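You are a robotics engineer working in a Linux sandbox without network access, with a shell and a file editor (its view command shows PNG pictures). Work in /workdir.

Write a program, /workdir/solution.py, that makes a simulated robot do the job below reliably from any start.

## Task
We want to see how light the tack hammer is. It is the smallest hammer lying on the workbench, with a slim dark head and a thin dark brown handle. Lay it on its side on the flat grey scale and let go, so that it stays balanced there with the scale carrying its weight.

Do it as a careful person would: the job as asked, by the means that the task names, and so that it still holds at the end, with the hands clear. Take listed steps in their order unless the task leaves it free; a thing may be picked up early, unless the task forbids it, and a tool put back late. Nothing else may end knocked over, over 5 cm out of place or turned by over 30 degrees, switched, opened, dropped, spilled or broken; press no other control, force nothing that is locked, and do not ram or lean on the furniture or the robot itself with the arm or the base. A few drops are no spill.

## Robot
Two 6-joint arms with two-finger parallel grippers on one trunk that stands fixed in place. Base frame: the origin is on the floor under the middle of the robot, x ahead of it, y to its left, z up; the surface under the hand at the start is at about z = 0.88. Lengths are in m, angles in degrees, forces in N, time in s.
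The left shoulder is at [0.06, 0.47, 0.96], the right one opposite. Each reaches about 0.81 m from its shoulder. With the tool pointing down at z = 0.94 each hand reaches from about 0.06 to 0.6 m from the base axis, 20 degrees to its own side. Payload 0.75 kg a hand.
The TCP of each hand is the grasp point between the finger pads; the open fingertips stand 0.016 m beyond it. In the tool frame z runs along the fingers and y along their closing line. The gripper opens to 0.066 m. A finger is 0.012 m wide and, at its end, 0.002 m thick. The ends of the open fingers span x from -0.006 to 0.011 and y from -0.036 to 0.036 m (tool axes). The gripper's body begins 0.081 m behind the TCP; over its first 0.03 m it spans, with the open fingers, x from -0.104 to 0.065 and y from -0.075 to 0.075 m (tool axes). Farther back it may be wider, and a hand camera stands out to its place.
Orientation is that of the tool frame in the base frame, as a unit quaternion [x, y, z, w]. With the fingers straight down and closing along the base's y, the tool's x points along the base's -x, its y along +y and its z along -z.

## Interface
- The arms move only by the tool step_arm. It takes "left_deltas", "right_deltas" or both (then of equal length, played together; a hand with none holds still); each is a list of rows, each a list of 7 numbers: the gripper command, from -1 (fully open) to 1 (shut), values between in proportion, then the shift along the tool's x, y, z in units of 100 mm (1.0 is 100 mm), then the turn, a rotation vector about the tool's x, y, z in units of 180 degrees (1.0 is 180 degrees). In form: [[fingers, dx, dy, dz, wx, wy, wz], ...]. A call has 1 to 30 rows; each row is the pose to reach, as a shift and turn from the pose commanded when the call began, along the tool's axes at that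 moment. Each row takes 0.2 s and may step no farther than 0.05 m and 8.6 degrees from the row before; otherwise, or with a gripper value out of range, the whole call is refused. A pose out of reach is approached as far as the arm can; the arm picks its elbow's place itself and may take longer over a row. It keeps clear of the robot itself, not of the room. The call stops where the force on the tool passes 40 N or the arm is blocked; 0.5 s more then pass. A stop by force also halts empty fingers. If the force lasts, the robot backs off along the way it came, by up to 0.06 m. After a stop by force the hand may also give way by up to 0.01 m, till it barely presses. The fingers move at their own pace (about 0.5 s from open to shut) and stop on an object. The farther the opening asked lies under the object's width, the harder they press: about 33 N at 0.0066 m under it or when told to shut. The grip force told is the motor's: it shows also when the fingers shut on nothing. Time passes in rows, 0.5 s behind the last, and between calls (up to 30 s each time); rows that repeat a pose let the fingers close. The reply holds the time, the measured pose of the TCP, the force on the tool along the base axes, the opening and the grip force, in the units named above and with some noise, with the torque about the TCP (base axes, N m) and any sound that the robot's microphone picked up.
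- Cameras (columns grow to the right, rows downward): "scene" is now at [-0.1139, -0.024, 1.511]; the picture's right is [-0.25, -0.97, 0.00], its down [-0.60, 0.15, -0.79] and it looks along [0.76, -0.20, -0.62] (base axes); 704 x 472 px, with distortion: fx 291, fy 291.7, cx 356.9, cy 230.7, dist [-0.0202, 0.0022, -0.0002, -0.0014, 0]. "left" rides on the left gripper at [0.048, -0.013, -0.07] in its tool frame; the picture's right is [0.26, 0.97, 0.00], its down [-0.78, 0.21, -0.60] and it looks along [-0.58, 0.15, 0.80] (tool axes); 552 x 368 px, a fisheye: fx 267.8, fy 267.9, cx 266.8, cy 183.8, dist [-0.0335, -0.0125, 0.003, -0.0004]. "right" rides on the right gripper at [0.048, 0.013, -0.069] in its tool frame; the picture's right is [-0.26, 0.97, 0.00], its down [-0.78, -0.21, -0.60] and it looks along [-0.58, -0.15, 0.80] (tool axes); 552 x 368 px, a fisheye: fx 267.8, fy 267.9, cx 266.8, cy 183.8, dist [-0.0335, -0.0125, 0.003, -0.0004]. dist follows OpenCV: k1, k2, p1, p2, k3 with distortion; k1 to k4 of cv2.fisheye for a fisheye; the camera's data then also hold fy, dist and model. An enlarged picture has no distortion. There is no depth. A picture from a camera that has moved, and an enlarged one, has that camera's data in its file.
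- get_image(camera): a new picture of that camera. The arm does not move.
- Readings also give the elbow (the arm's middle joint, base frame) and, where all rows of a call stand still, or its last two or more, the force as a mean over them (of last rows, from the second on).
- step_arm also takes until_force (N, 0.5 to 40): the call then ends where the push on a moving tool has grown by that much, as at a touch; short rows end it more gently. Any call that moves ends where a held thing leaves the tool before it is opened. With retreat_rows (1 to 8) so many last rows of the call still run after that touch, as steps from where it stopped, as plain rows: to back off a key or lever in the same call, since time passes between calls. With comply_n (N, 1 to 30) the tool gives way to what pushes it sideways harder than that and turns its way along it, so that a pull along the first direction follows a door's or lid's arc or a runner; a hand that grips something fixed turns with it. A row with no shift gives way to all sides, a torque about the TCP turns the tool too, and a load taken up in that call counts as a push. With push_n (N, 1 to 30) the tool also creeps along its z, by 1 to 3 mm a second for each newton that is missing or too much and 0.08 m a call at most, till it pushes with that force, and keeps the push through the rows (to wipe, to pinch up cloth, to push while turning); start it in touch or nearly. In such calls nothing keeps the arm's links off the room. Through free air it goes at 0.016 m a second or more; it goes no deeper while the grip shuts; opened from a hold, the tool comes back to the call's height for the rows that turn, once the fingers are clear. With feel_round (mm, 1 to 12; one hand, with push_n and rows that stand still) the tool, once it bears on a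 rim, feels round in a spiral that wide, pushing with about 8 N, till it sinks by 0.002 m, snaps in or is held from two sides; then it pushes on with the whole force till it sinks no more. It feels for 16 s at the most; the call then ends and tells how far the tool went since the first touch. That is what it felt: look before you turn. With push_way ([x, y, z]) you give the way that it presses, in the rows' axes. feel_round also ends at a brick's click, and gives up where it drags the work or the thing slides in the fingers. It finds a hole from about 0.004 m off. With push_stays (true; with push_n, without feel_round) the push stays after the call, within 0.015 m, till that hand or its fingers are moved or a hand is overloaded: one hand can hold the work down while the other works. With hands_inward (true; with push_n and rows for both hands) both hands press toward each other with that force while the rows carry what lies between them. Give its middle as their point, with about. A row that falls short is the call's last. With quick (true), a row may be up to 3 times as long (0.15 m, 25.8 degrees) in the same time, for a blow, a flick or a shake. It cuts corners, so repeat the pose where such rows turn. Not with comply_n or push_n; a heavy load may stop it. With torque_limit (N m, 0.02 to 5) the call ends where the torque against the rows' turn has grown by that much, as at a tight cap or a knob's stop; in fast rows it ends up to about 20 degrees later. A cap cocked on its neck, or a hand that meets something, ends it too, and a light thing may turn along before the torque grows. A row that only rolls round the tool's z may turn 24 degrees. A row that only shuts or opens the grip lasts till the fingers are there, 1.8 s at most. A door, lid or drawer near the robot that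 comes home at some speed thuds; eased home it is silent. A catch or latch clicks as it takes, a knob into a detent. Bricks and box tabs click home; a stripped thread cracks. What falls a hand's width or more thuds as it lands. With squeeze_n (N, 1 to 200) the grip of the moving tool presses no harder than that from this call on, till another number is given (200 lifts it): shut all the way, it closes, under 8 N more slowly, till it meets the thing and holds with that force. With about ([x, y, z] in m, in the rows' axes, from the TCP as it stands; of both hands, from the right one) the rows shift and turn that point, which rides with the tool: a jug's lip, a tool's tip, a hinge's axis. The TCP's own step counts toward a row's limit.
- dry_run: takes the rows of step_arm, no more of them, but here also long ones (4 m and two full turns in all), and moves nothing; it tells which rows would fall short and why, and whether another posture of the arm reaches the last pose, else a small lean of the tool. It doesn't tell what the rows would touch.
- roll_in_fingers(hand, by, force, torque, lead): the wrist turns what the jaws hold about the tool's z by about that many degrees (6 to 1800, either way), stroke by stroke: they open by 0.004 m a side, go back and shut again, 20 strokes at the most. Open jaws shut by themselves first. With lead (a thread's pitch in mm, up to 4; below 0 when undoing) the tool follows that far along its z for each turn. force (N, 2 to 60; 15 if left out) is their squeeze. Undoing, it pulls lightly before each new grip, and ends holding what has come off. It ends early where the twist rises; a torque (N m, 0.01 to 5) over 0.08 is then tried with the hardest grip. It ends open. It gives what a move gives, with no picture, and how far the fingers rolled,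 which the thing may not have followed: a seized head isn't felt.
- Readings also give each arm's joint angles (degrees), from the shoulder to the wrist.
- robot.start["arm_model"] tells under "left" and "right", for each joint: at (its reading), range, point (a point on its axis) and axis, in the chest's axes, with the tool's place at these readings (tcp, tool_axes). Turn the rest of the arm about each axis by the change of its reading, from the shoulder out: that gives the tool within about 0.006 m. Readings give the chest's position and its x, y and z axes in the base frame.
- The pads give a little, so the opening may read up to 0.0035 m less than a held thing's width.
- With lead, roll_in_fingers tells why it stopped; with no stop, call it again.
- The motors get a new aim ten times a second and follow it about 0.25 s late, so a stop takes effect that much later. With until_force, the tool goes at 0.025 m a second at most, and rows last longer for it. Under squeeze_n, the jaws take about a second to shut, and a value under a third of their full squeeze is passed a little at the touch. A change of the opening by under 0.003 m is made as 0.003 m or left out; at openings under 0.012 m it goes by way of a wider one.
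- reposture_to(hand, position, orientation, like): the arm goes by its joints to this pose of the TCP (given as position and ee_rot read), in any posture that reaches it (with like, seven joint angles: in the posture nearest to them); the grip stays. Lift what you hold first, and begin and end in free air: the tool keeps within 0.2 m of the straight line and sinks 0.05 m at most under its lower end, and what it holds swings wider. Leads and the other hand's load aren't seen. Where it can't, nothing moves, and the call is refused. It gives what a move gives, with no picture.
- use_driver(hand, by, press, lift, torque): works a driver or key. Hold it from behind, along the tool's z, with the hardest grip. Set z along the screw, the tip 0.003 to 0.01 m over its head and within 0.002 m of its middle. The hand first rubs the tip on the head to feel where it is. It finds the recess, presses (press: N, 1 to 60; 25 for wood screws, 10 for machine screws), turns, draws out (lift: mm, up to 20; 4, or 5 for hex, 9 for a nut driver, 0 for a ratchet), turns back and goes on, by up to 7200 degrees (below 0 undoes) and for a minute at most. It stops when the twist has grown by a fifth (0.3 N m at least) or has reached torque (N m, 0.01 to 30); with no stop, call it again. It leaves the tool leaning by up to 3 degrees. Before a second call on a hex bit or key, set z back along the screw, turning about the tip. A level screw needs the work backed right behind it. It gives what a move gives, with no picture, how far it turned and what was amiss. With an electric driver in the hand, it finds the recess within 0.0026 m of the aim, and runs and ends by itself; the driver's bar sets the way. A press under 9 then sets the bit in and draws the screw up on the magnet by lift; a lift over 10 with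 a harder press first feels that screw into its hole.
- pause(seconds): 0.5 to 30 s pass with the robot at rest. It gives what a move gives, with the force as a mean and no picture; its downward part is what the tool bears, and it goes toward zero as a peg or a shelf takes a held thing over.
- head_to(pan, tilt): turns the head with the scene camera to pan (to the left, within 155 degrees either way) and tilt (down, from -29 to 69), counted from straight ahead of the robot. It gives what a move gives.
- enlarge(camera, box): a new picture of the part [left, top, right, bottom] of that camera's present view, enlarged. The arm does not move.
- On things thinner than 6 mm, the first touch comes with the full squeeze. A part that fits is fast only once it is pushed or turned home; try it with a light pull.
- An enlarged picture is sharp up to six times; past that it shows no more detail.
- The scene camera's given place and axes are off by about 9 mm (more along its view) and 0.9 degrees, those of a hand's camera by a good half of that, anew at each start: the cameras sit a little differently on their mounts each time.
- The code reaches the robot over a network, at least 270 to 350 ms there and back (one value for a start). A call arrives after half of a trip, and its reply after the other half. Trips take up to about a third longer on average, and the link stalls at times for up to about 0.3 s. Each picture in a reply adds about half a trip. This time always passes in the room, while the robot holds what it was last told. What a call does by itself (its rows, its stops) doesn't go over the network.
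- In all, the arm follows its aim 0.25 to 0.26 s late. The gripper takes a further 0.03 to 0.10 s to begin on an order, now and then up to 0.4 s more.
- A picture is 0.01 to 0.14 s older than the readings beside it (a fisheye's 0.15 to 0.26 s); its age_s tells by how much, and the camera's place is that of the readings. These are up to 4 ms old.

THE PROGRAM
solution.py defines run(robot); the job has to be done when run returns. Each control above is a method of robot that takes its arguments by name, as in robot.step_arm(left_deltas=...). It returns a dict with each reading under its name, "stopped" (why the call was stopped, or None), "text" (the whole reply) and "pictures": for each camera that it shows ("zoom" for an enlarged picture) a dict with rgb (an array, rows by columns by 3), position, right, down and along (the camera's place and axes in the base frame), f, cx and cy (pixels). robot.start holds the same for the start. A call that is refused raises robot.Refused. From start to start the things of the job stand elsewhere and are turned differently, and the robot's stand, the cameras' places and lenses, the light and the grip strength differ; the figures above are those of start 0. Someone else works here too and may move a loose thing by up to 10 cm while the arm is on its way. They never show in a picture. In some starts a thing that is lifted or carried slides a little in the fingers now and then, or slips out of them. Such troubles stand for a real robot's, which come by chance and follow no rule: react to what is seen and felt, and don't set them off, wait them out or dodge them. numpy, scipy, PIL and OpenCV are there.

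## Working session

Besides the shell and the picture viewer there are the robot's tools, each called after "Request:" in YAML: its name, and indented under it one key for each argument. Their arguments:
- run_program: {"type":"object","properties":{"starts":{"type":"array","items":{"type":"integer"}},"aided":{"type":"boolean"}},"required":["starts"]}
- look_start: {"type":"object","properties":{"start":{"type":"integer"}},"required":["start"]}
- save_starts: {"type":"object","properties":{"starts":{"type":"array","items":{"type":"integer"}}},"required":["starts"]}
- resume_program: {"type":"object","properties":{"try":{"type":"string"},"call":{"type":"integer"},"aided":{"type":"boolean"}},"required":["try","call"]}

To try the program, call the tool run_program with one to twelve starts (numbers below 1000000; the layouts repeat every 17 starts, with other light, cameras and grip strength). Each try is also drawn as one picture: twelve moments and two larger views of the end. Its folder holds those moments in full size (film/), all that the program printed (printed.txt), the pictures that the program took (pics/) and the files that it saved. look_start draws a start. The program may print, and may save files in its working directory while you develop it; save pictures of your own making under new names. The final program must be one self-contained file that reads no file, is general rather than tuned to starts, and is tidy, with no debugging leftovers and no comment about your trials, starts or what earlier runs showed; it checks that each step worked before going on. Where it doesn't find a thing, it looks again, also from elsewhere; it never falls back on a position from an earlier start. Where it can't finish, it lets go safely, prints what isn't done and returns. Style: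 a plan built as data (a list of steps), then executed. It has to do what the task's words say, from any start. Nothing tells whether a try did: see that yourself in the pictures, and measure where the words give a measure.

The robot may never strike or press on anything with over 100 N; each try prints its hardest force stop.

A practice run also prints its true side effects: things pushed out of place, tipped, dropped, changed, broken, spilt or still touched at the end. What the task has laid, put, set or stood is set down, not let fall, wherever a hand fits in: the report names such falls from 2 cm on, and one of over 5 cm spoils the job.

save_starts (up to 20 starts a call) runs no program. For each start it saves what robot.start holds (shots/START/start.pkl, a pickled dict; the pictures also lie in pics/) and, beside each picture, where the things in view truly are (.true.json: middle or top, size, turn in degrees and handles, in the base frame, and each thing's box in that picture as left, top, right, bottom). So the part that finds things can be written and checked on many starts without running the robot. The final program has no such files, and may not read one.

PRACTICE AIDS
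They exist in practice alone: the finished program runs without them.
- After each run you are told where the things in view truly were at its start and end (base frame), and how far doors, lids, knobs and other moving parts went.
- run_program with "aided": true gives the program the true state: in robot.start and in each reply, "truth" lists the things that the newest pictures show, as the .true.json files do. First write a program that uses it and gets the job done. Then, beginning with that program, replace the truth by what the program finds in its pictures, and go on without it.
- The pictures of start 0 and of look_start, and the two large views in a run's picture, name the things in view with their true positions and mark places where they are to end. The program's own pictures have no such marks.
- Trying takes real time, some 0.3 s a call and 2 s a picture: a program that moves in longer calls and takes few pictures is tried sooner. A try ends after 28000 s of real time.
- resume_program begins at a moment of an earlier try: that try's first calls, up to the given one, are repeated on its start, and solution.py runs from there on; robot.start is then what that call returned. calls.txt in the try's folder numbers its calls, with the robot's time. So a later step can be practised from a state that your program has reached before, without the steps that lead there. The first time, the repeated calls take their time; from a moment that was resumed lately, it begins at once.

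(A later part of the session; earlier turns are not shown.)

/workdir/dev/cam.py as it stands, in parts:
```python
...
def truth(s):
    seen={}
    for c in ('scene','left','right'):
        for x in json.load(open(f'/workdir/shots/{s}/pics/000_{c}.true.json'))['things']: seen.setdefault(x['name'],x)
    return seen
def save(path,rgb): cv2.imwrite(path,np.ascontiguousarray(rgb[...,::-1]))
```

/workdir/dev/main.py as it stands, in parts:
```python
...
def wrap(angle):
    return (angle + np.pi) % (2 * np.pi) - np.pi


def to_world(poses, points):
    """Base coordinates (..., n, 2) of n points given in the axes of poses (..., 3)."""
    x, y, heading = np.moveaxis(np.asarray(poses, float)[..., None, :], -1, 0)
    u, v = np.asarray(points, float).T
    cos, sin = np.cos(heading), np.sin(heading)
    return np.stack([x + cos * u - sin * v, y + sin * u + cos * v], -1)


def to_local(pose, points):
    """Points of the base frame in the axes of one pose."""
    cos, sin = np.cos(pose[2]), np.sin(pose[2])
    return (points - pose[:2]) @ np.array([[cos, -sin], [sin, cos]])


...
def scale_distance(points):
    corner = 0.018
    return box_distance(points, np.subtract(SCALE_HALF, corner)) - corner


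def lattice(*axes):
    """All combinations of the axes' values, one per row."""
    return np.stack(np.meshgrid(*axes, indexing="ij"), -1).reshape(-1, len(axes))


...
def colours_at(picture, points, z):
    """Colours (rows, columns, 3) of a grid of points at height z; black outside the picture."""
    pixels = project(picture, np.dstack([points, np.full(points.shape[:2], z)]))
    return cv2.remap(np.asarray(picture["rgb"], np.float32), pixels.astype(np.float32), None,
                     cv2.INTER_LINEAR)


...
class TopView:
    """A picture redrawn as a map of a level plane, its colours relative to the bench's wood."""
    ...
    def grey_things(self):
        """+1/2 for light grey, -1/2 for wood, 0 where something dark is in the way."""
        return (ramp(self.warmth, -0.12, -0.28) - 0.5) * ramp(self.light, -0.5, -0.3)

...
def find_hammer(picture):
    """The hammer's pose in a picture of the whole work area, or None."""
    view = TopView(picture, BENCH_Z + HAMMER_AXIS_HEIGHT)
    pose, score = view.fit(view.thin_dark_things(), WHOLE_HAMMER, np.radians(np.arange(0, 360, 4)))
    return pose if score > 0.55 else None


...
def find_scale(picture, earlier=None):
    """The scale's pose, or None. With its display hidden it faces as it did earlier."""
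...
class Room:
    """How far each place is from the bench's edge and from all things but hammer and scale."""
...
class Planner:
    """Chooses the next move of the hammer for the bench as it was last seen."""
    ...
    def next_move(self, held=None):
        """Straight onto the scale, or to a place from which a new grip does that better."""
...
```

View /workdir/start0/pics/000_scene.png

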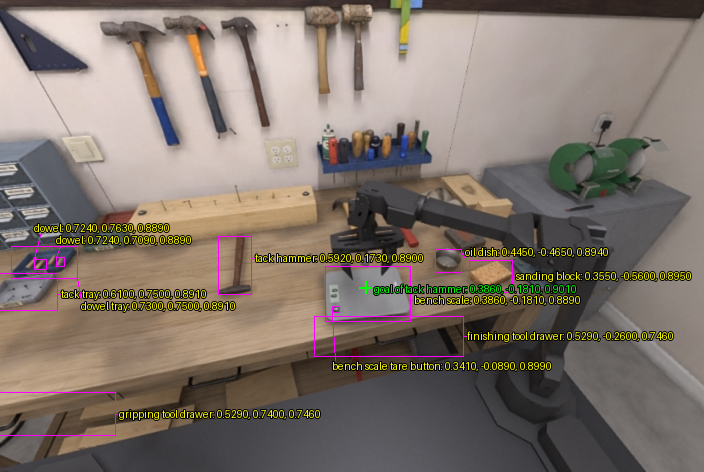

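```bash
cd /workdir; cat > dev/t_plan.py <<'EOF'
import sys,glob,time,pickle; sys.path.insert(0,'/workdir/dev')
import numpy as np, cv2, main as M
from cam import truth, save
np.set_printoptions(precision=3, suppress=True, linewidth=200, floatmode='fixed')
class Rb:
    def __init__(s,st): s.start=st
def draw(im,view,pose,col,th=1):
    for ol in (M.HEAD_OUTLINE[[0,4,9,5]],M.HANDLE_OUTLINE[[0,1,-1,-2]]):
        p=(M.to_world(pose,ol)-view.origin)/view.CELL
        cv2.polylines(im,[np.round(p[:,::-1]).astype(np.int32)],True,col,th)
def show(Z,room,mv):
    im=np.ascontiguousarray(M.colours_at(Z,room.view.points,0.89).astype(np.uint8)); im[room.distance==0]//=2
    if mv:
        for p in mv.path[1:-1]: draw(im,room.view,p,(0,120,255))
        draw(im,room.view,mv.path[-1],(0,255,0) if mv.onto_scale else (255,255,0),2)
    return im[::-1,::-1]
if __name__=='__main__':
  ims=[]
  for s in (1,2,6,7,8,9,10,11,13,14,15,16):
    log=pickle.load(open(f'/workdir/runs/003_start{s}/log.pkl','rb'))
    Z=[r['pictures']['zoom'] for n,k,r in log if n=='enlarge']
    rb=Rb(log[0][2]); arms={h:M.Arm(rb,h) for h in M.SIDES}
    h=M.find_hammer(Z[0]); sc=M.find_scale(Z[0]); room=M.Room(Z[0],h,sc)
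    t=time.time(); mv=M.Planner(arms,h,sc,room).next_move(); t=time.time()-t
    print(s,f'{t:.1f}s',mv and (round(mv.cost,2),mv.grip,mv.onto_scale,mv.path[-1],len(mv.path)))
    if mv and not mv.onto_scale:
        m2=M.Planner(arms,mv.path[-1],sc,room).next_move()
        print('    then',m2 and (round(m2.cost,2),m2.grip,m2.onto_scale,m2.path[-1],len(m2.path)))
    im=np.ascontiguousarray(show(Z[0],room,mv)[::-1,::-1])
    if mv and not mv.onto_scale and m2: draw(im,room.view,m2.path[-1],(0,255,0),2)
    ims.append(im[::-1,::-1])
  save('/tmp/a.png',cv2.resize(np.vstack([np.hstack(ims[i*4:i*4+4]) for i in range(3)]),None,fx=0.9,fy=0.9,interpolation=cv2.INTER_AREA))
EOF
python dev/t_plan.py
```

```text
1 0.4s (np.float64(0.93), Grip(hand='left', along=0.035, tilt=30, lean=0), True, array([ 0.366, -0.035, -1.571]), 15)
2 0.4s (np.float64(1.18), Grip(hand='left', along=0.035, tilt=35, lean=0), True, array([ 0.326, -0.095, -1.178]), 16)
6 0.3s (np.float64(1.87), Grip(hand='left', along=0.035, tilt=35, lean=0), True, array([ 0.422, -0.023, -0.654]), 9)
7 0.3s (np.float64(1.16), Grip(hand='left', along=0.035, tilt=30, lean=0), True, array([ 0.452,  0.012, -0.654]), 10)
8 0.3s (np.float64(0.52), Grip(hand='left', along=0.035, tilt=20, lean=0), True, array([ 0.378,  0.041, -1.440]), 13)
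9 0.4s (np.float64(0.72), Grip(hand='left', along=0.035, tilt=20, lean=0), True, array([ 0.276, -0.024, -0.131]), 7)
10 0.3s (np.float64(4.3), Grip(hand='left', along=0.035, tilt=25, lean=0), False, array([0.355, 0.000, 0.000]), 5)
    then (np.float64(0.57), Grip(hand='right', along=0.035, tilt=20, lean=0), True, array([ 0.389, -0.206,  0.131]), 7)
11 0.3s (np.float64(4.76), Grip(hand='left', along=0.035, tilt=25, lean=0), False, array([0.370, 0.030, 0.262]), 6)
    then (np.float64(1.11), Grip(hand='right', along=0.035, tilt=30, lean=0), True, array([ 0.542, -0.150,  1.440]), 15)
13 0.3s (np.float64(1.03), Grip(hand='left', along=0.035, tilt=30, lean=0), True, array([ 0.452,  0.025, -1.571]), 13)
14 0.4s (np.float64(0.76), Grip(hand='left', along=0.035, tilt=25, lean=0), True, array([ 0.364, -0.014, -0.131]), 7)
15 0.3s (np.float64(1.33), Grip(hand='left', along=0.035, tilt=30, lean=0), True, array([ 0.342, -0.059, -0.654]), 11)
16 0.4s (np.float64(4.51), Grip(hand='left', along=0.035, tilt=20, lean=0), False, array([0.325, 0.015, 0.000]), 7)
    then (np.float64(0.9), Grip(hand='right', along=0.035, tilt=20, lean=0), True, array([ 0.268, -0.196,  0.262]), 9)
```

View /tmp/a.png

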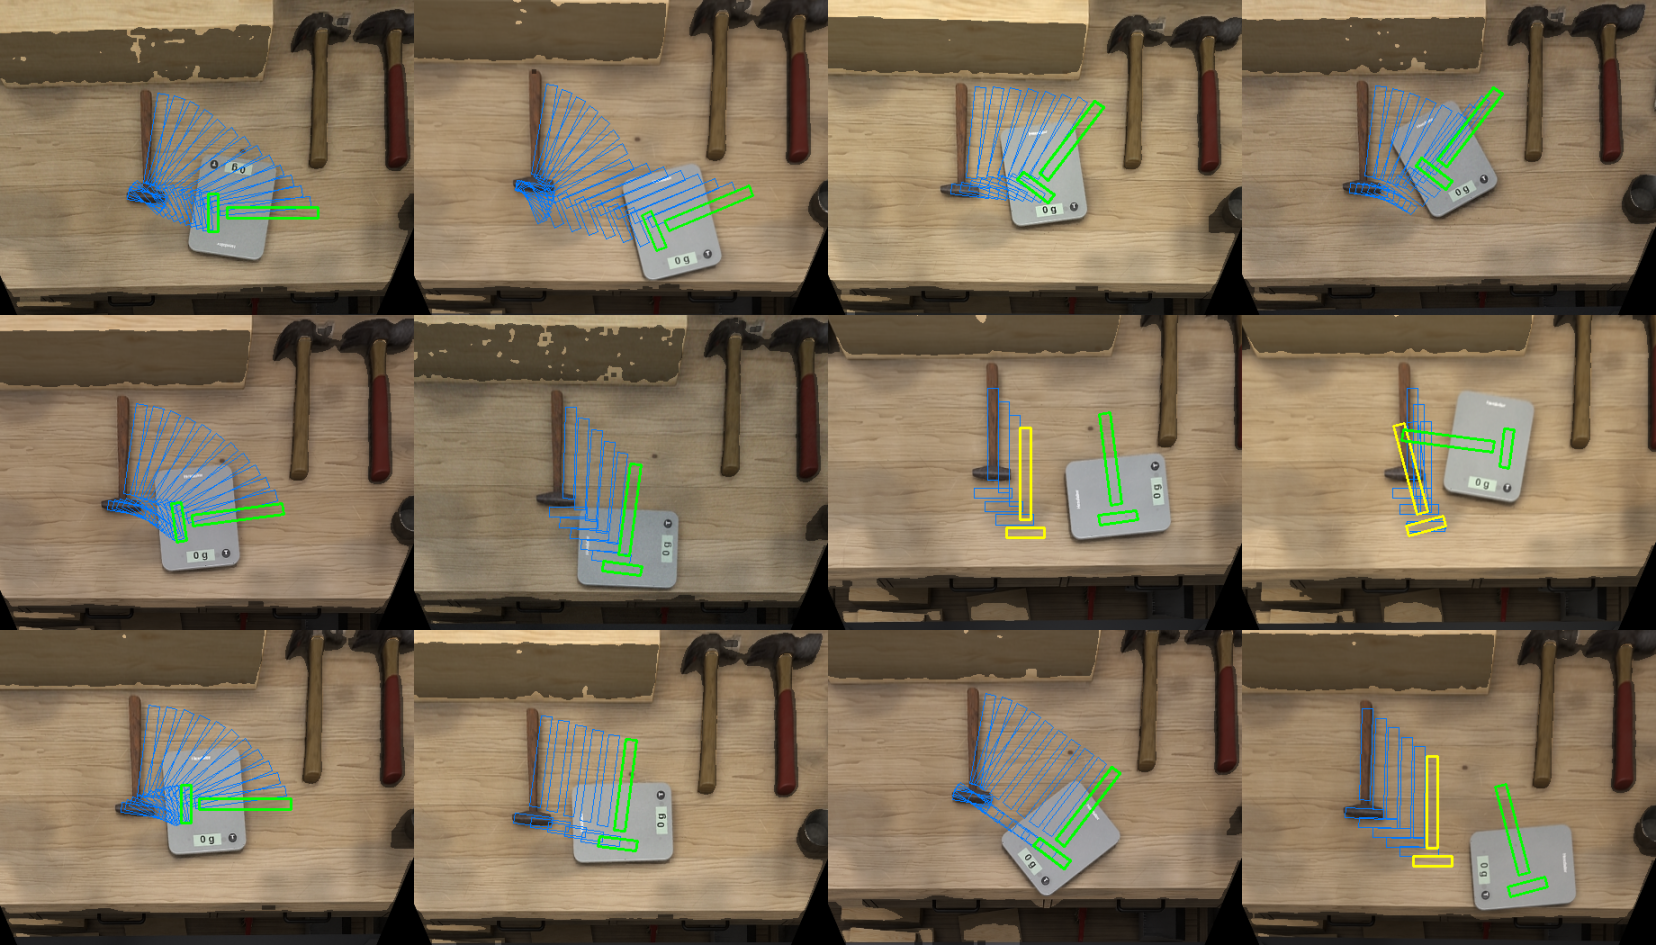

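```bash
cd /workdir; cat > dev/t_scale.py <<'EOF'
import sys,glob,time,pickle; sys.path.insert(0,'/workdir/dev')
import numpy as np, cv2, main as M
from cam import truth, save
np.set_printoptions(precision=2, suppress=True, linewidth=200, floatmode='fixed')
ims=[]
for s in (1,2,6,7,8,9,10,11,13,14,15,16):
    log=pickle.load(open(f'/workdir/runs/003_start{s}/log.pkl','rb'))
    Z=[r['pictures']['zoom'] for n,k,r in log if n=='enlarge']
    sc=M.find_scale(Z[0]); 
    row=[]
    for z in (Z[0],Z[2]):
        v=M.TopView(z,M.SCALE_Z); d=M.scale_distance(M.to_local(sc,v.points))
        ins=d<-0.005; ring=(d>0.008)&(d<0.03)
        print(s,'in warm',np.percentile(v.warmth[ins],[10,50,90]),'light',np.percentile(v.light[ins],[10,50,90]),'ring warm',np.percentile(v.warmth[ring],[10,50,90]),'yel',np.median(v.yellow[ins]).round(3),np.median(v.yellow[ring]).round(3))
        if s in (2,13,15,6):
            row+= [M.colours_at(z,v.points,M.SCALE_Z).astype(np.uint8)[::-1,::-1], np.dstack([((v.grey_things()+.5)*255).astype(np.uint8)]*3)[::-1,::-1]]
    if row: ims.append(np.hstack(row))
save('/tmp/a.png',cv2.resize(np.vstack(ims),None,fx=0.8,fy=0.8,interpolation=cv2.INTER_AREA))
EOF
python dev/t_scale.py
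```

```text
1 in warm [-0.40 -0.39 -0.39] light [0.11 0.14 0.19] ring warm [-0.07 -0.02  0.02] yel -0.071 -0.007
1 in warm [-0.40 -0.39 -0.26] light [-1.24 -0.21  0.15] ring warm [-0.30 -0.04  0.05] yel -0.074 -0.016
2 in warm [-0.40 -0.40 -0.39] light [0.13 0.16 0.19] ring warm [-0.09 -0.02  0.02] yel -0.07 -0.004
2 in warm [-0.40 -0.39 -0.29] light [-1.08 -0.14  0.17] ring warm [-0.32 -0.03  0.06] yel -0.068 -0.011
6 in warm [-0.40 -0.39 -0.38] light [0.12 0.14 0.15] ring warm [-0.05 -0.01  0.02] yel -0.067 0.0
6 in warm [-0.38 -0.38 -0.37] light [0.05 0.11 0.14] ring warm [-0.29 -0.02  0.03] yel -0.064 -0.005
7 in warm [-0.40 -0.39 -0.38] light [0.12 0.14 0.16] ring warm [-0.04 -0.00  0.03] yel -0.066 0.002
7 in warm [-0.40 -0.38 -0.25] light [-1.05 -0.07  0.14] ring warm [-0.28  0.01  0.04] yel -0.065 -0.001
8 in warm [-0.40 -0.40 -0.39] light [0.14 0.15 0.18] ring warm [-0.07 -0.02  0.01] yel -0.067 -0.006
8 in warm [-0.40 -0.39 -0.25] light [-1.05 -0.08  0.14] ring warm [-0.34 -0.04  0.03] yel -0.069 -0.015
9 in warm [-0.40 -0.40 -0.39] light [0.14 0.18 0.21] ring warm [-0.07 -0.01  0.04] yel -0.07 -0.006
9 in warm [-0.40 -0.38 -0.30] light [-1.10 -0.11  0.16] ring warm [-0.33 -0.01  0.06] yel -0.07 -0.009
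10 in warm [-0.39 -0.39 -0.38] light [0.14 0.16 0.20] ring warm [-0.07 -0.02  0.03] yel -0.067 -0.001
10 in warm [-0.38 -0.38 -0.37] light [0.14 0.17 0.21] ring warm [-0.06 -0.01  0.04] yel -0.063 -0.001
11 in warm [-0.39 -0.39 -0.38] light [0.12 0.15 0.17] ring warm [-0.03 -0.00  0.03] yel -0.065 -0.0
11 in warm [-0.38 -0.37 -0.37] light [0.11 0.14 0.16] ring warm [-0.14  0.00  0.04] yel -0.063 0.001
13 in warm [-0.40 -0.39 -0.38] light [0.13 0.15 0.16] ring warm [-0.06 -0.01  0.02] yel -0.065 -0.003
13 in warm [-0.40 -0.38 -0.22] light [-1.13 -0.18  0.11] ring warm [-0.30 -0.02  0.05] yel -0.067 -0.013
14 in warm [-0.40 -0.39 -0.39] light [0.13 0.15 0.17] ring warm [-0.07 -0.01  0.02] yel -0.067 -0.0
14 in warm [-0.40 -0.39 -0.26] light [-1.03 -0.11  0.14] ring warm [-0.27 -0.02  0.04] yel -0.068 -0.009
15 in warm [-0.40 -0.40 -0.39] light [0.15 0.17 0.20] ring warm [-0.07 -0.03  0.03] yel -0.07 -0.007
15 in warm [-0.40 -0.39 -0.31] light [-0.92 -0.04  0.14] ring warm [-0.31 -0.03  0.05] yel -0.068 -0.011
16 in warm [-0.40 -0.40 -0.39] light [0.15 0.18 0.20] ring warm [-0.06  0.01  0.05] yel -0.069 -0.001
16 in warm [-0.40 -0.39 -0.39] light [0.15 0.21 0.22] ring warm [-0.06  0.01  0.05] yel -0.065 0.002
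```

View /tmp/a.png

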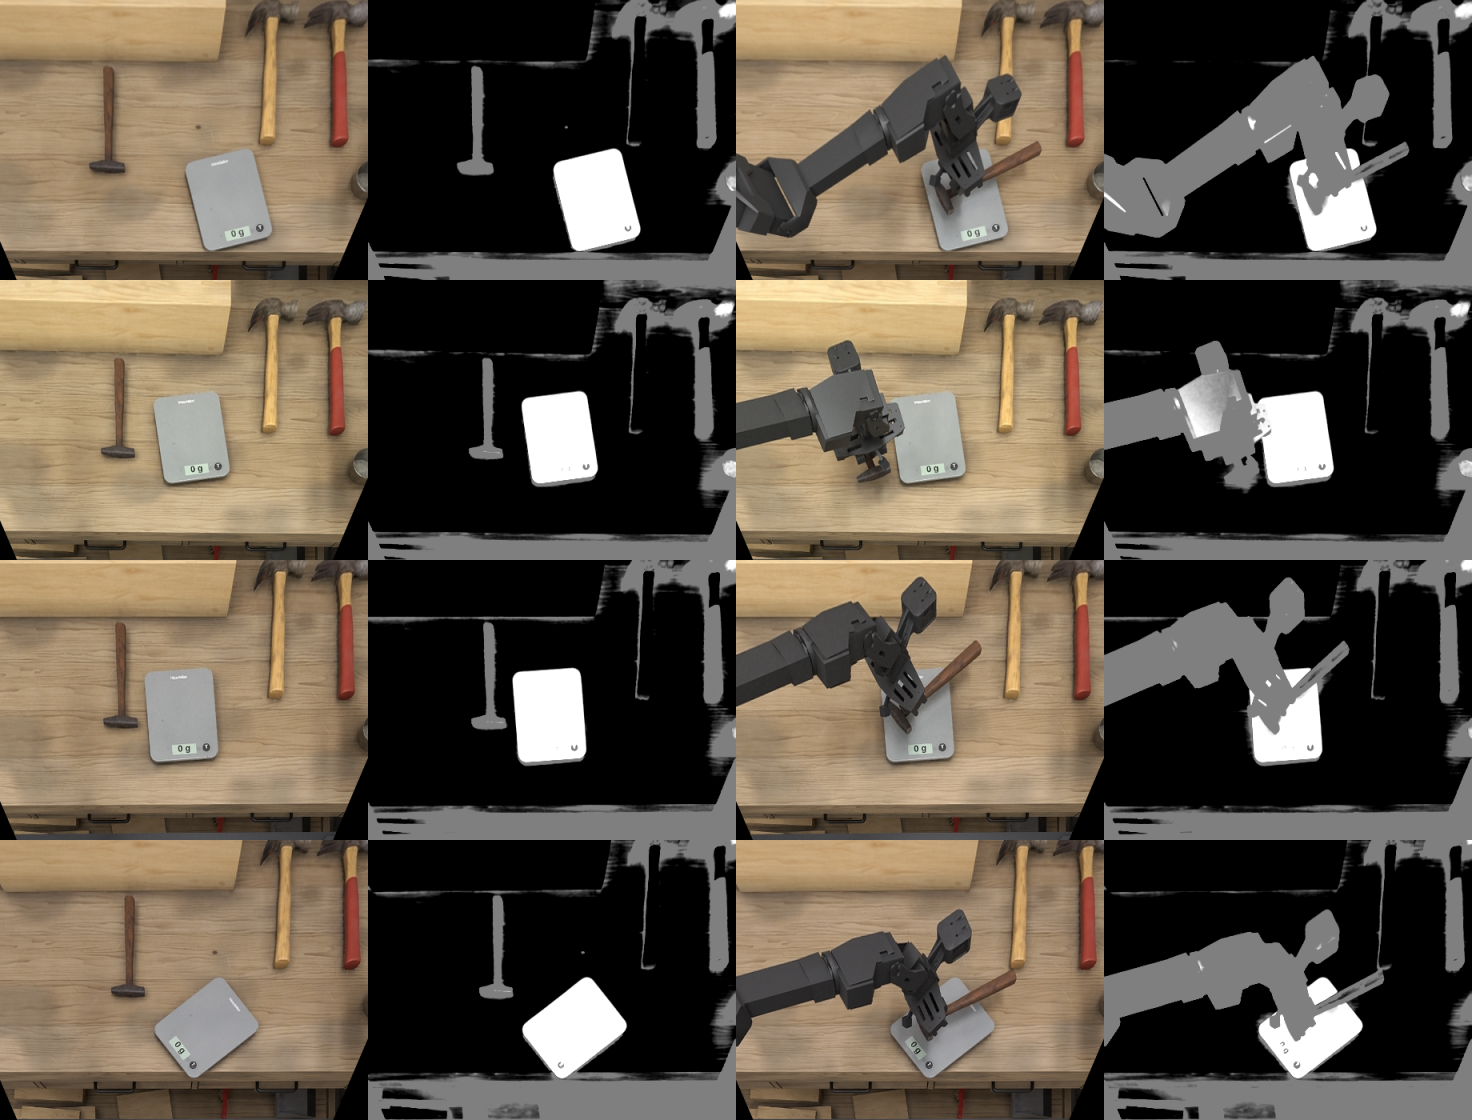

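```bash
cd /workdir; cat > /tmp/t.py <<'EOF'
import sys,glob,time,pickle; sys.path.insert(0,'/workdir/dev')
import numpy as np, cv2, main as M
from cam import truth, save
from scipy import ndimage
for s in range(17):
    T=truth(s); print(s,T['bench scale']['size'],T['bench scale']['centre'],T['bench scale']['yaw'],T['tack hammer']['size'],end=' ')
    try: log=pickle.load(open(f'/workdir/runs/003_start{s}/log.pkl','rb'))
    except Exception: print(); continue
    Z=[r['pictures']['zoom'] for n,k,r in log if n=='enlarge']
    v=M.TopView(Z[0],M.SCALE_Z); m=v.grey_things()>0.25
    lab,n=ndimage.label(m); i=np.argmax(np.bincount(lab.ravel())[1:])+1
    p=v.points[lab==i].astype(np.float32); r=cv2.minAreaRect(p); sc=M.find_scale(Z[0]); print(np.round(r[0],3),np.round(sorted(r[1]),3),np.round(r[2],1),np.round(sc[:2],3),np.degrees(sc[2]).round(1), Z[0]['position'])
EOF
python /tmp/t.py
```

```text
0 [0.17, 0.22, 0.018] [0.386, -0.181, 0.889] 173.0 [0.085, 0.02, 0.244] 
1 [0.17, 0.22, 0.018] [0.396, -0.073, 0.889] 80.0 [0.085, 0.02, 0.244] [ 0.372 -0.076] [0.167 0.217] 80.8 [ 0.37  -0.076] -9.1 [-0.1196 -0.0001  1.4954]
2 [0.17, 0.22, 0.018] [0.347, -0.123, 0.889] -76.0 [0.085, 0.02, 0.244] [ 0.339 -0.133] [0.176 0.229] 14.0 [ 0.345 -0.131] -166.6 [-0.1197 -0.0001  1.4952]
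3 [0.17, 0.22, 0.018] [0.341, -0.218, 0.889] -177.0 [0.085, 0.02, 0.244] 
4 [0.17, 0.22, 0.018] [0.399, -0.164, 0.889] -178.0 [0.085, 0.02, 0.244] 
5 [0.17, 0.22, 0.018] [0.34, -0.147, 0.889] 170.0 [0.085, 0.02, 0.244] 
6 [0.17, 0.22, 0.018] [0.466, -0.066, 0.889] -82.0 [0.085, 0.02, 0.244] [ 0.446 -0.04 ] [0.167 0.217] 8.1 [ 0.445 -0.04 ] -172.1 [-0.1197 -0.0001  1.4954]
7 [0.17, 0.22, 0.018] [0.487, -0.015, 0.889] -62.0 [0.085, 0.02, 0.244] [ 0.478 -0.01 ] [0.166 0.214] 28.7 [ 0.476 -0.009] -151.5 [-0.1197 -0.0001  1.4953]
8 [0.17, 0.22, 0.018] [0.397, 0.005, 0.889] -85.0 [0.085, 0.02, 0.244] [0.381 0.001] [0.172 0.222] 5.2 [0.382 0.001] -174.8 [-0.1196  0.0002  1.4954]
9 [0.17, 0.22, 0.018] [0.318, -0.038, 0.889] -2.0 [0.085, 0.02, 0.244] [ 0.315 -0.036] [0.17  0.219] 87.6 [ 0.315 -0.035] -92.0 [-0.1196  0.0001  1.4953]
10 [0.17, 0.22, 0.018] [0.421, -0.206, 0.889] 5.0 [0.085, 0.02, 0.244] [ 0.429 -0.203] [0.172 0.219] 5.7 [ 0.428 -0.202] -84.3 [-0.1196  0.      1.4954]
11 [0.17, 0.22, 0.018] [0.534, -0.115, 0.889] -100.0 [0.085, 0.02, 0.244] [ 0.538 -0.108] [0.17  0.224] 80.2 [ 0.539 -0.108] 170.4 [-0.1196 -0.0001  1.4953]
12 [0.17, 0.22, 0.018] [0.336, -0.188, 0.889] -15.0 [0.085, 0.02, 0.244] 
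13 [0.17, 0.22, 0.018] [0.441, -0.03, 0.889] -86.0 [0.085, 0.02, 0.244] [ 0.451 -0.015] [0.171 0.227] 4.3 [ 0.455 -0.015] -175.8 [-0.1197  0.0001  1.4952]
14 [0.17, 0.22, 0.018] [0.416, -0.029, 0.889] 1.0 [0.085, 0.02, 0.244] [ 0.404 -0.024] [0.171 0.219] 1.5 [ 0.404 -0.023] -88.6 [-0.1197  0.0001  1.4953]
15 [0.17, 0.22, 0.018] [0.38, -0.077, 0.889] -142.0 [0.085, 0.02, 0.244] [ 0.369 -0.077] [0.169 0.22 ] 38.0 [ 0.369 -0.077] 128.0 [-0.1196 -0.      1.4954]
16 [0.17, 0.22, 0.018] [0.307, -0.179, 0.889] -175.0 [0.085, 0.02, 0.244] [ 0.305 -0.183] [0.174 0.224] 4.6 [ 0.307 -0.183] 94.3 [-0.1198 -0.0001  1.4952]
```

```bash
cd /workdir; cat > /tmp/t.py <<'EOF'
import sys,glob,time,pickle; sys.path.insert(0,'/workdir/dev')
import numpy as np, cv2, main as M
from cam import truth, save
from scipy import ndimage, optimize
np.set_printoptions(precision=1, suppress=True, linewidth=200, floatmode='fixed')
def tmpl(sig):
    pts=M.lattice(np.arange(-0.14,0.141,0.002),np.arange(-0.12,0.121,0.002)); d=M.scale_distance(pts)
    edge=-d/sig*np.exp(-0.5*(d/sig)**2); edge=np.where(edge>0,edge/edge[edge>0].sum(),edge/-edge[edge<0].sum())
    w=edge+ (d<0)/(d<0).sum()*0.5
    w=np.where(w<0,w*1.0,w)
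    u=np.abs(w)>1e-6
    return pts[u],w[u]/np.abs(w).sum()*2
corners=M.lattice(*[(-h,h) for h in M.SCALE_HALF])
def dist(a,b):
    if abs(M.wrap(a[2]-b[2]))>1.5: a=a+(0,0,np.pi)
    return np.linalg.norm(M.to_world(a,corners)-M.to_world(b,corners),axis=-1).max()*1000
def soft(sig):
    pts=M.lattice(np.arange(-0.14,0.141,0.002),np.arange(-0.12,0.121,0.002)); d=M.scale_distance(pts)
    w=np.clip(-d/sig,-1,1)*(d<2*sig); u=w!=0
    return pts[u],w[u]/np.abs(w).sum()*2
def rim(a,b):
    pts=M.lattice(np.arange(-0.14,0.141,0.002),np.arange(-0.12,0.121,0.002)); d=M.scale_distance(pts)
    w=np.clip(-d/a,-1,1)*np.where(np.abs(d)<b,1,np.where(d<0,0.3,0)); u=w!=0
    return pts[u],w[u]/np.abs(w).sum()*2
V={'old':M.SCALE_TOP,'dog6':tmpl(0.006),'dog10':tmpl(0.010),'soft6':soft(0.006),'rim':rim(0.006,0.014)}
for s in (1,2,6,7,8,9,10,11,13,14,15,16):
    log=pickle.load(open(f'/workdir/runs/003_start{s}/log.pkl','rb'))
    Z=[r['pictures']['zoom'] for n,k,r in log if n=='enlarge']
    vs=[M.TopView(z,M.SCALE_Z) for z in (Z[0],Z[2],Z[3])]
    out=''
    for name,t in V.items():
        r=[v.fit(v.grey_things(),t,np.radians(np.arange(0,180,4))) for v in vs]
        out+=f'{name} {r[0][1]:.2f} {r[1][1]:.2f} d={dist(r[1][0],r[0][0]):4.1f},{dist(r[2][0],r[0][0]):4.1f} | '
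    print(f'{s:2d}',out)
EOF
python /tmp/t.py
```

```text
 1 old 0.88 0.56 d= 2.8, 1.2 | dog6 0.92 0.61 d= 1.3, 0.9 | dog10 0.96 0.66 d= 1.8, 0.8 | soft6 0.98 0.57 d= 3.4, 1.1 | rim 0.97 0.62 d= 2.5, 0.6 | 
 2 old 0.61 0.44 d=10.0, 3.3 | dog6 0.76 0.58 d= 6.9, 1.7 | dog10 0.87 0.65 d= 4.7, 2.1 | soft6 0.91 0.60 d=10.2, 1.5 | rim 0.83 0.60 d= 5.3, 1.6 | 
 6 old 0.85 0.75 d= 1.6, 0.2 | dog6 0.90 0.81 d= 1.6, 0.1 | dog10 0.95 0.86 d= 1.9, 0.5 | soft6 0.97 0.93 d= 0.7, 0.0 | rim 0.95 0.87 d= 1.0, 0.3 | 
 7 old 0.83 0.61 d= 1.8, 0.4 | dog6 0.89 0.66 d= 0.5, 0.7 | dog10 0.94 0.72 d= 0.6, 0.7 | soft6 0.96 0.65 d= 1.9, 0.7 | rim 0.94 0.68 d= 0.9, 0.5 | 
 8 old 0.83 0.54 d= 1.2, 1.1 | dog6 0.93 0.63 d= 1.2, 1.0 | dog10 0.97 0.68 d= 1.9, 1.2 | soft6 0.97 0.64 d= 3.7, 2.1 | rim 0.95 0.64 d= 1.8, 1.5 | 
 9 old 0.88 0.59 d= 3.1, 1.0 | dog6 0.94 0.64 d= 2.4, 0.8 | dog10 0.94 0.65 d= 2.6, 0.7 | soft6 0.98 0.65 d= 3.2, 0.6 | rim 0.96 0.65 d= 2.7, 0.5 | 
10 old 0.80 0.79 d= 0.1, 0.1 | dog6 0.89 0.89 d= 0.2, 0.1 | dog10 0.95 0.94 d= 0.2, 0.0 | soft6 0.96 0.96 d= 0.4, 0.0 | rim 0.93 0.93 d= 0.3, 0.1 | 
11 old 0.79 0.71 d= 0.8, 0.3 | dog6 0.89 0.81 d= 0.3, 0.1 | dog10 0.94 0.86 d= 0.6, 0.0 | soft6 0.96 0.92 d= 0.9, 0.1 | rim 0.92 0.85 d= 0.7, 0.1 | 
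13 old 0.78 0.50 d=14.7, 1.0 | dog6 0.88 0.59 d= 6.8, 0.9 | dog10 0.94 0.66 d= 7.1, 1.2 | soft6 0.95 0.60 d=11.8, 2.0 | rim 0.91 0.60 d= 9.4, 1.3 | 
14 old 0.84 0.61 d= 2.8, 0.1 | dog6 0.91 0.67 d= 2.3, 0.2 | dog10 0.96 0.71 d= 2.9, 0.1 | soft6 0.97 0.66 d= 6.3, 1.3 | rim 0.95 0.69 d= 4.3, 0.6 | 
15 old 0.83 0.60 d= 0.2, 0.7 | dog6 0.90 0.67 d= 0.7, 0.6 | dog10 0.93 0.71 d= 1.1, 0.6 | soft6 0.96 0.69 d= 1.8, 1.0 | rim 0.93 0.69 d= 1.2, 0.8 | 
16 old 0.72 0.73 d= 0.7, 0.2 | dog6 0.85 0.86 d= 0.5, 0.1 | dog10 0.89 0.90 d= 0.5, 0.1 | soft6 0.94 0.95 d= 0.6, 0.1 | rim 0.88 0.89 d= 0.5, 0.1 | 
```

```bash
cd /workdir; cat > /tmp/t.py <<'EOF'
import sys,glob,time,pickle; sys.path.insert(0,'/workdir/dev')
import numpy as np, cv2, main as M
from cam import truth, save
ims=[]
for s in (1,2,7,9,13,15):
    log=pickle.load(open(f'/workdir/runs/003_start{s}/log.pkl','rb'))
    Z=[r['pictures']['zoom'] for n,k,r in log if n=='enlarge']
    L=[r['pictures']['left'] for n,k,r in log if n=='get_image' and k['camera']=='left']
    a=cv2.resize(Z[1]['rgb'],(552,368),interpolation=cv2.INTER_AREA)
    ims.append(np.hstack([a,L[0]['rgb'],L[1]['rgb'],L[5]['rgb']]))
save('/tmp/a.png',cv2.resize(np.vstack(ims),None,fx=0.72,fy=0.72,interpolation=cv2.INTER_AREA))
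EOF
python /tmp/t.py
```

```text
(no output)
```

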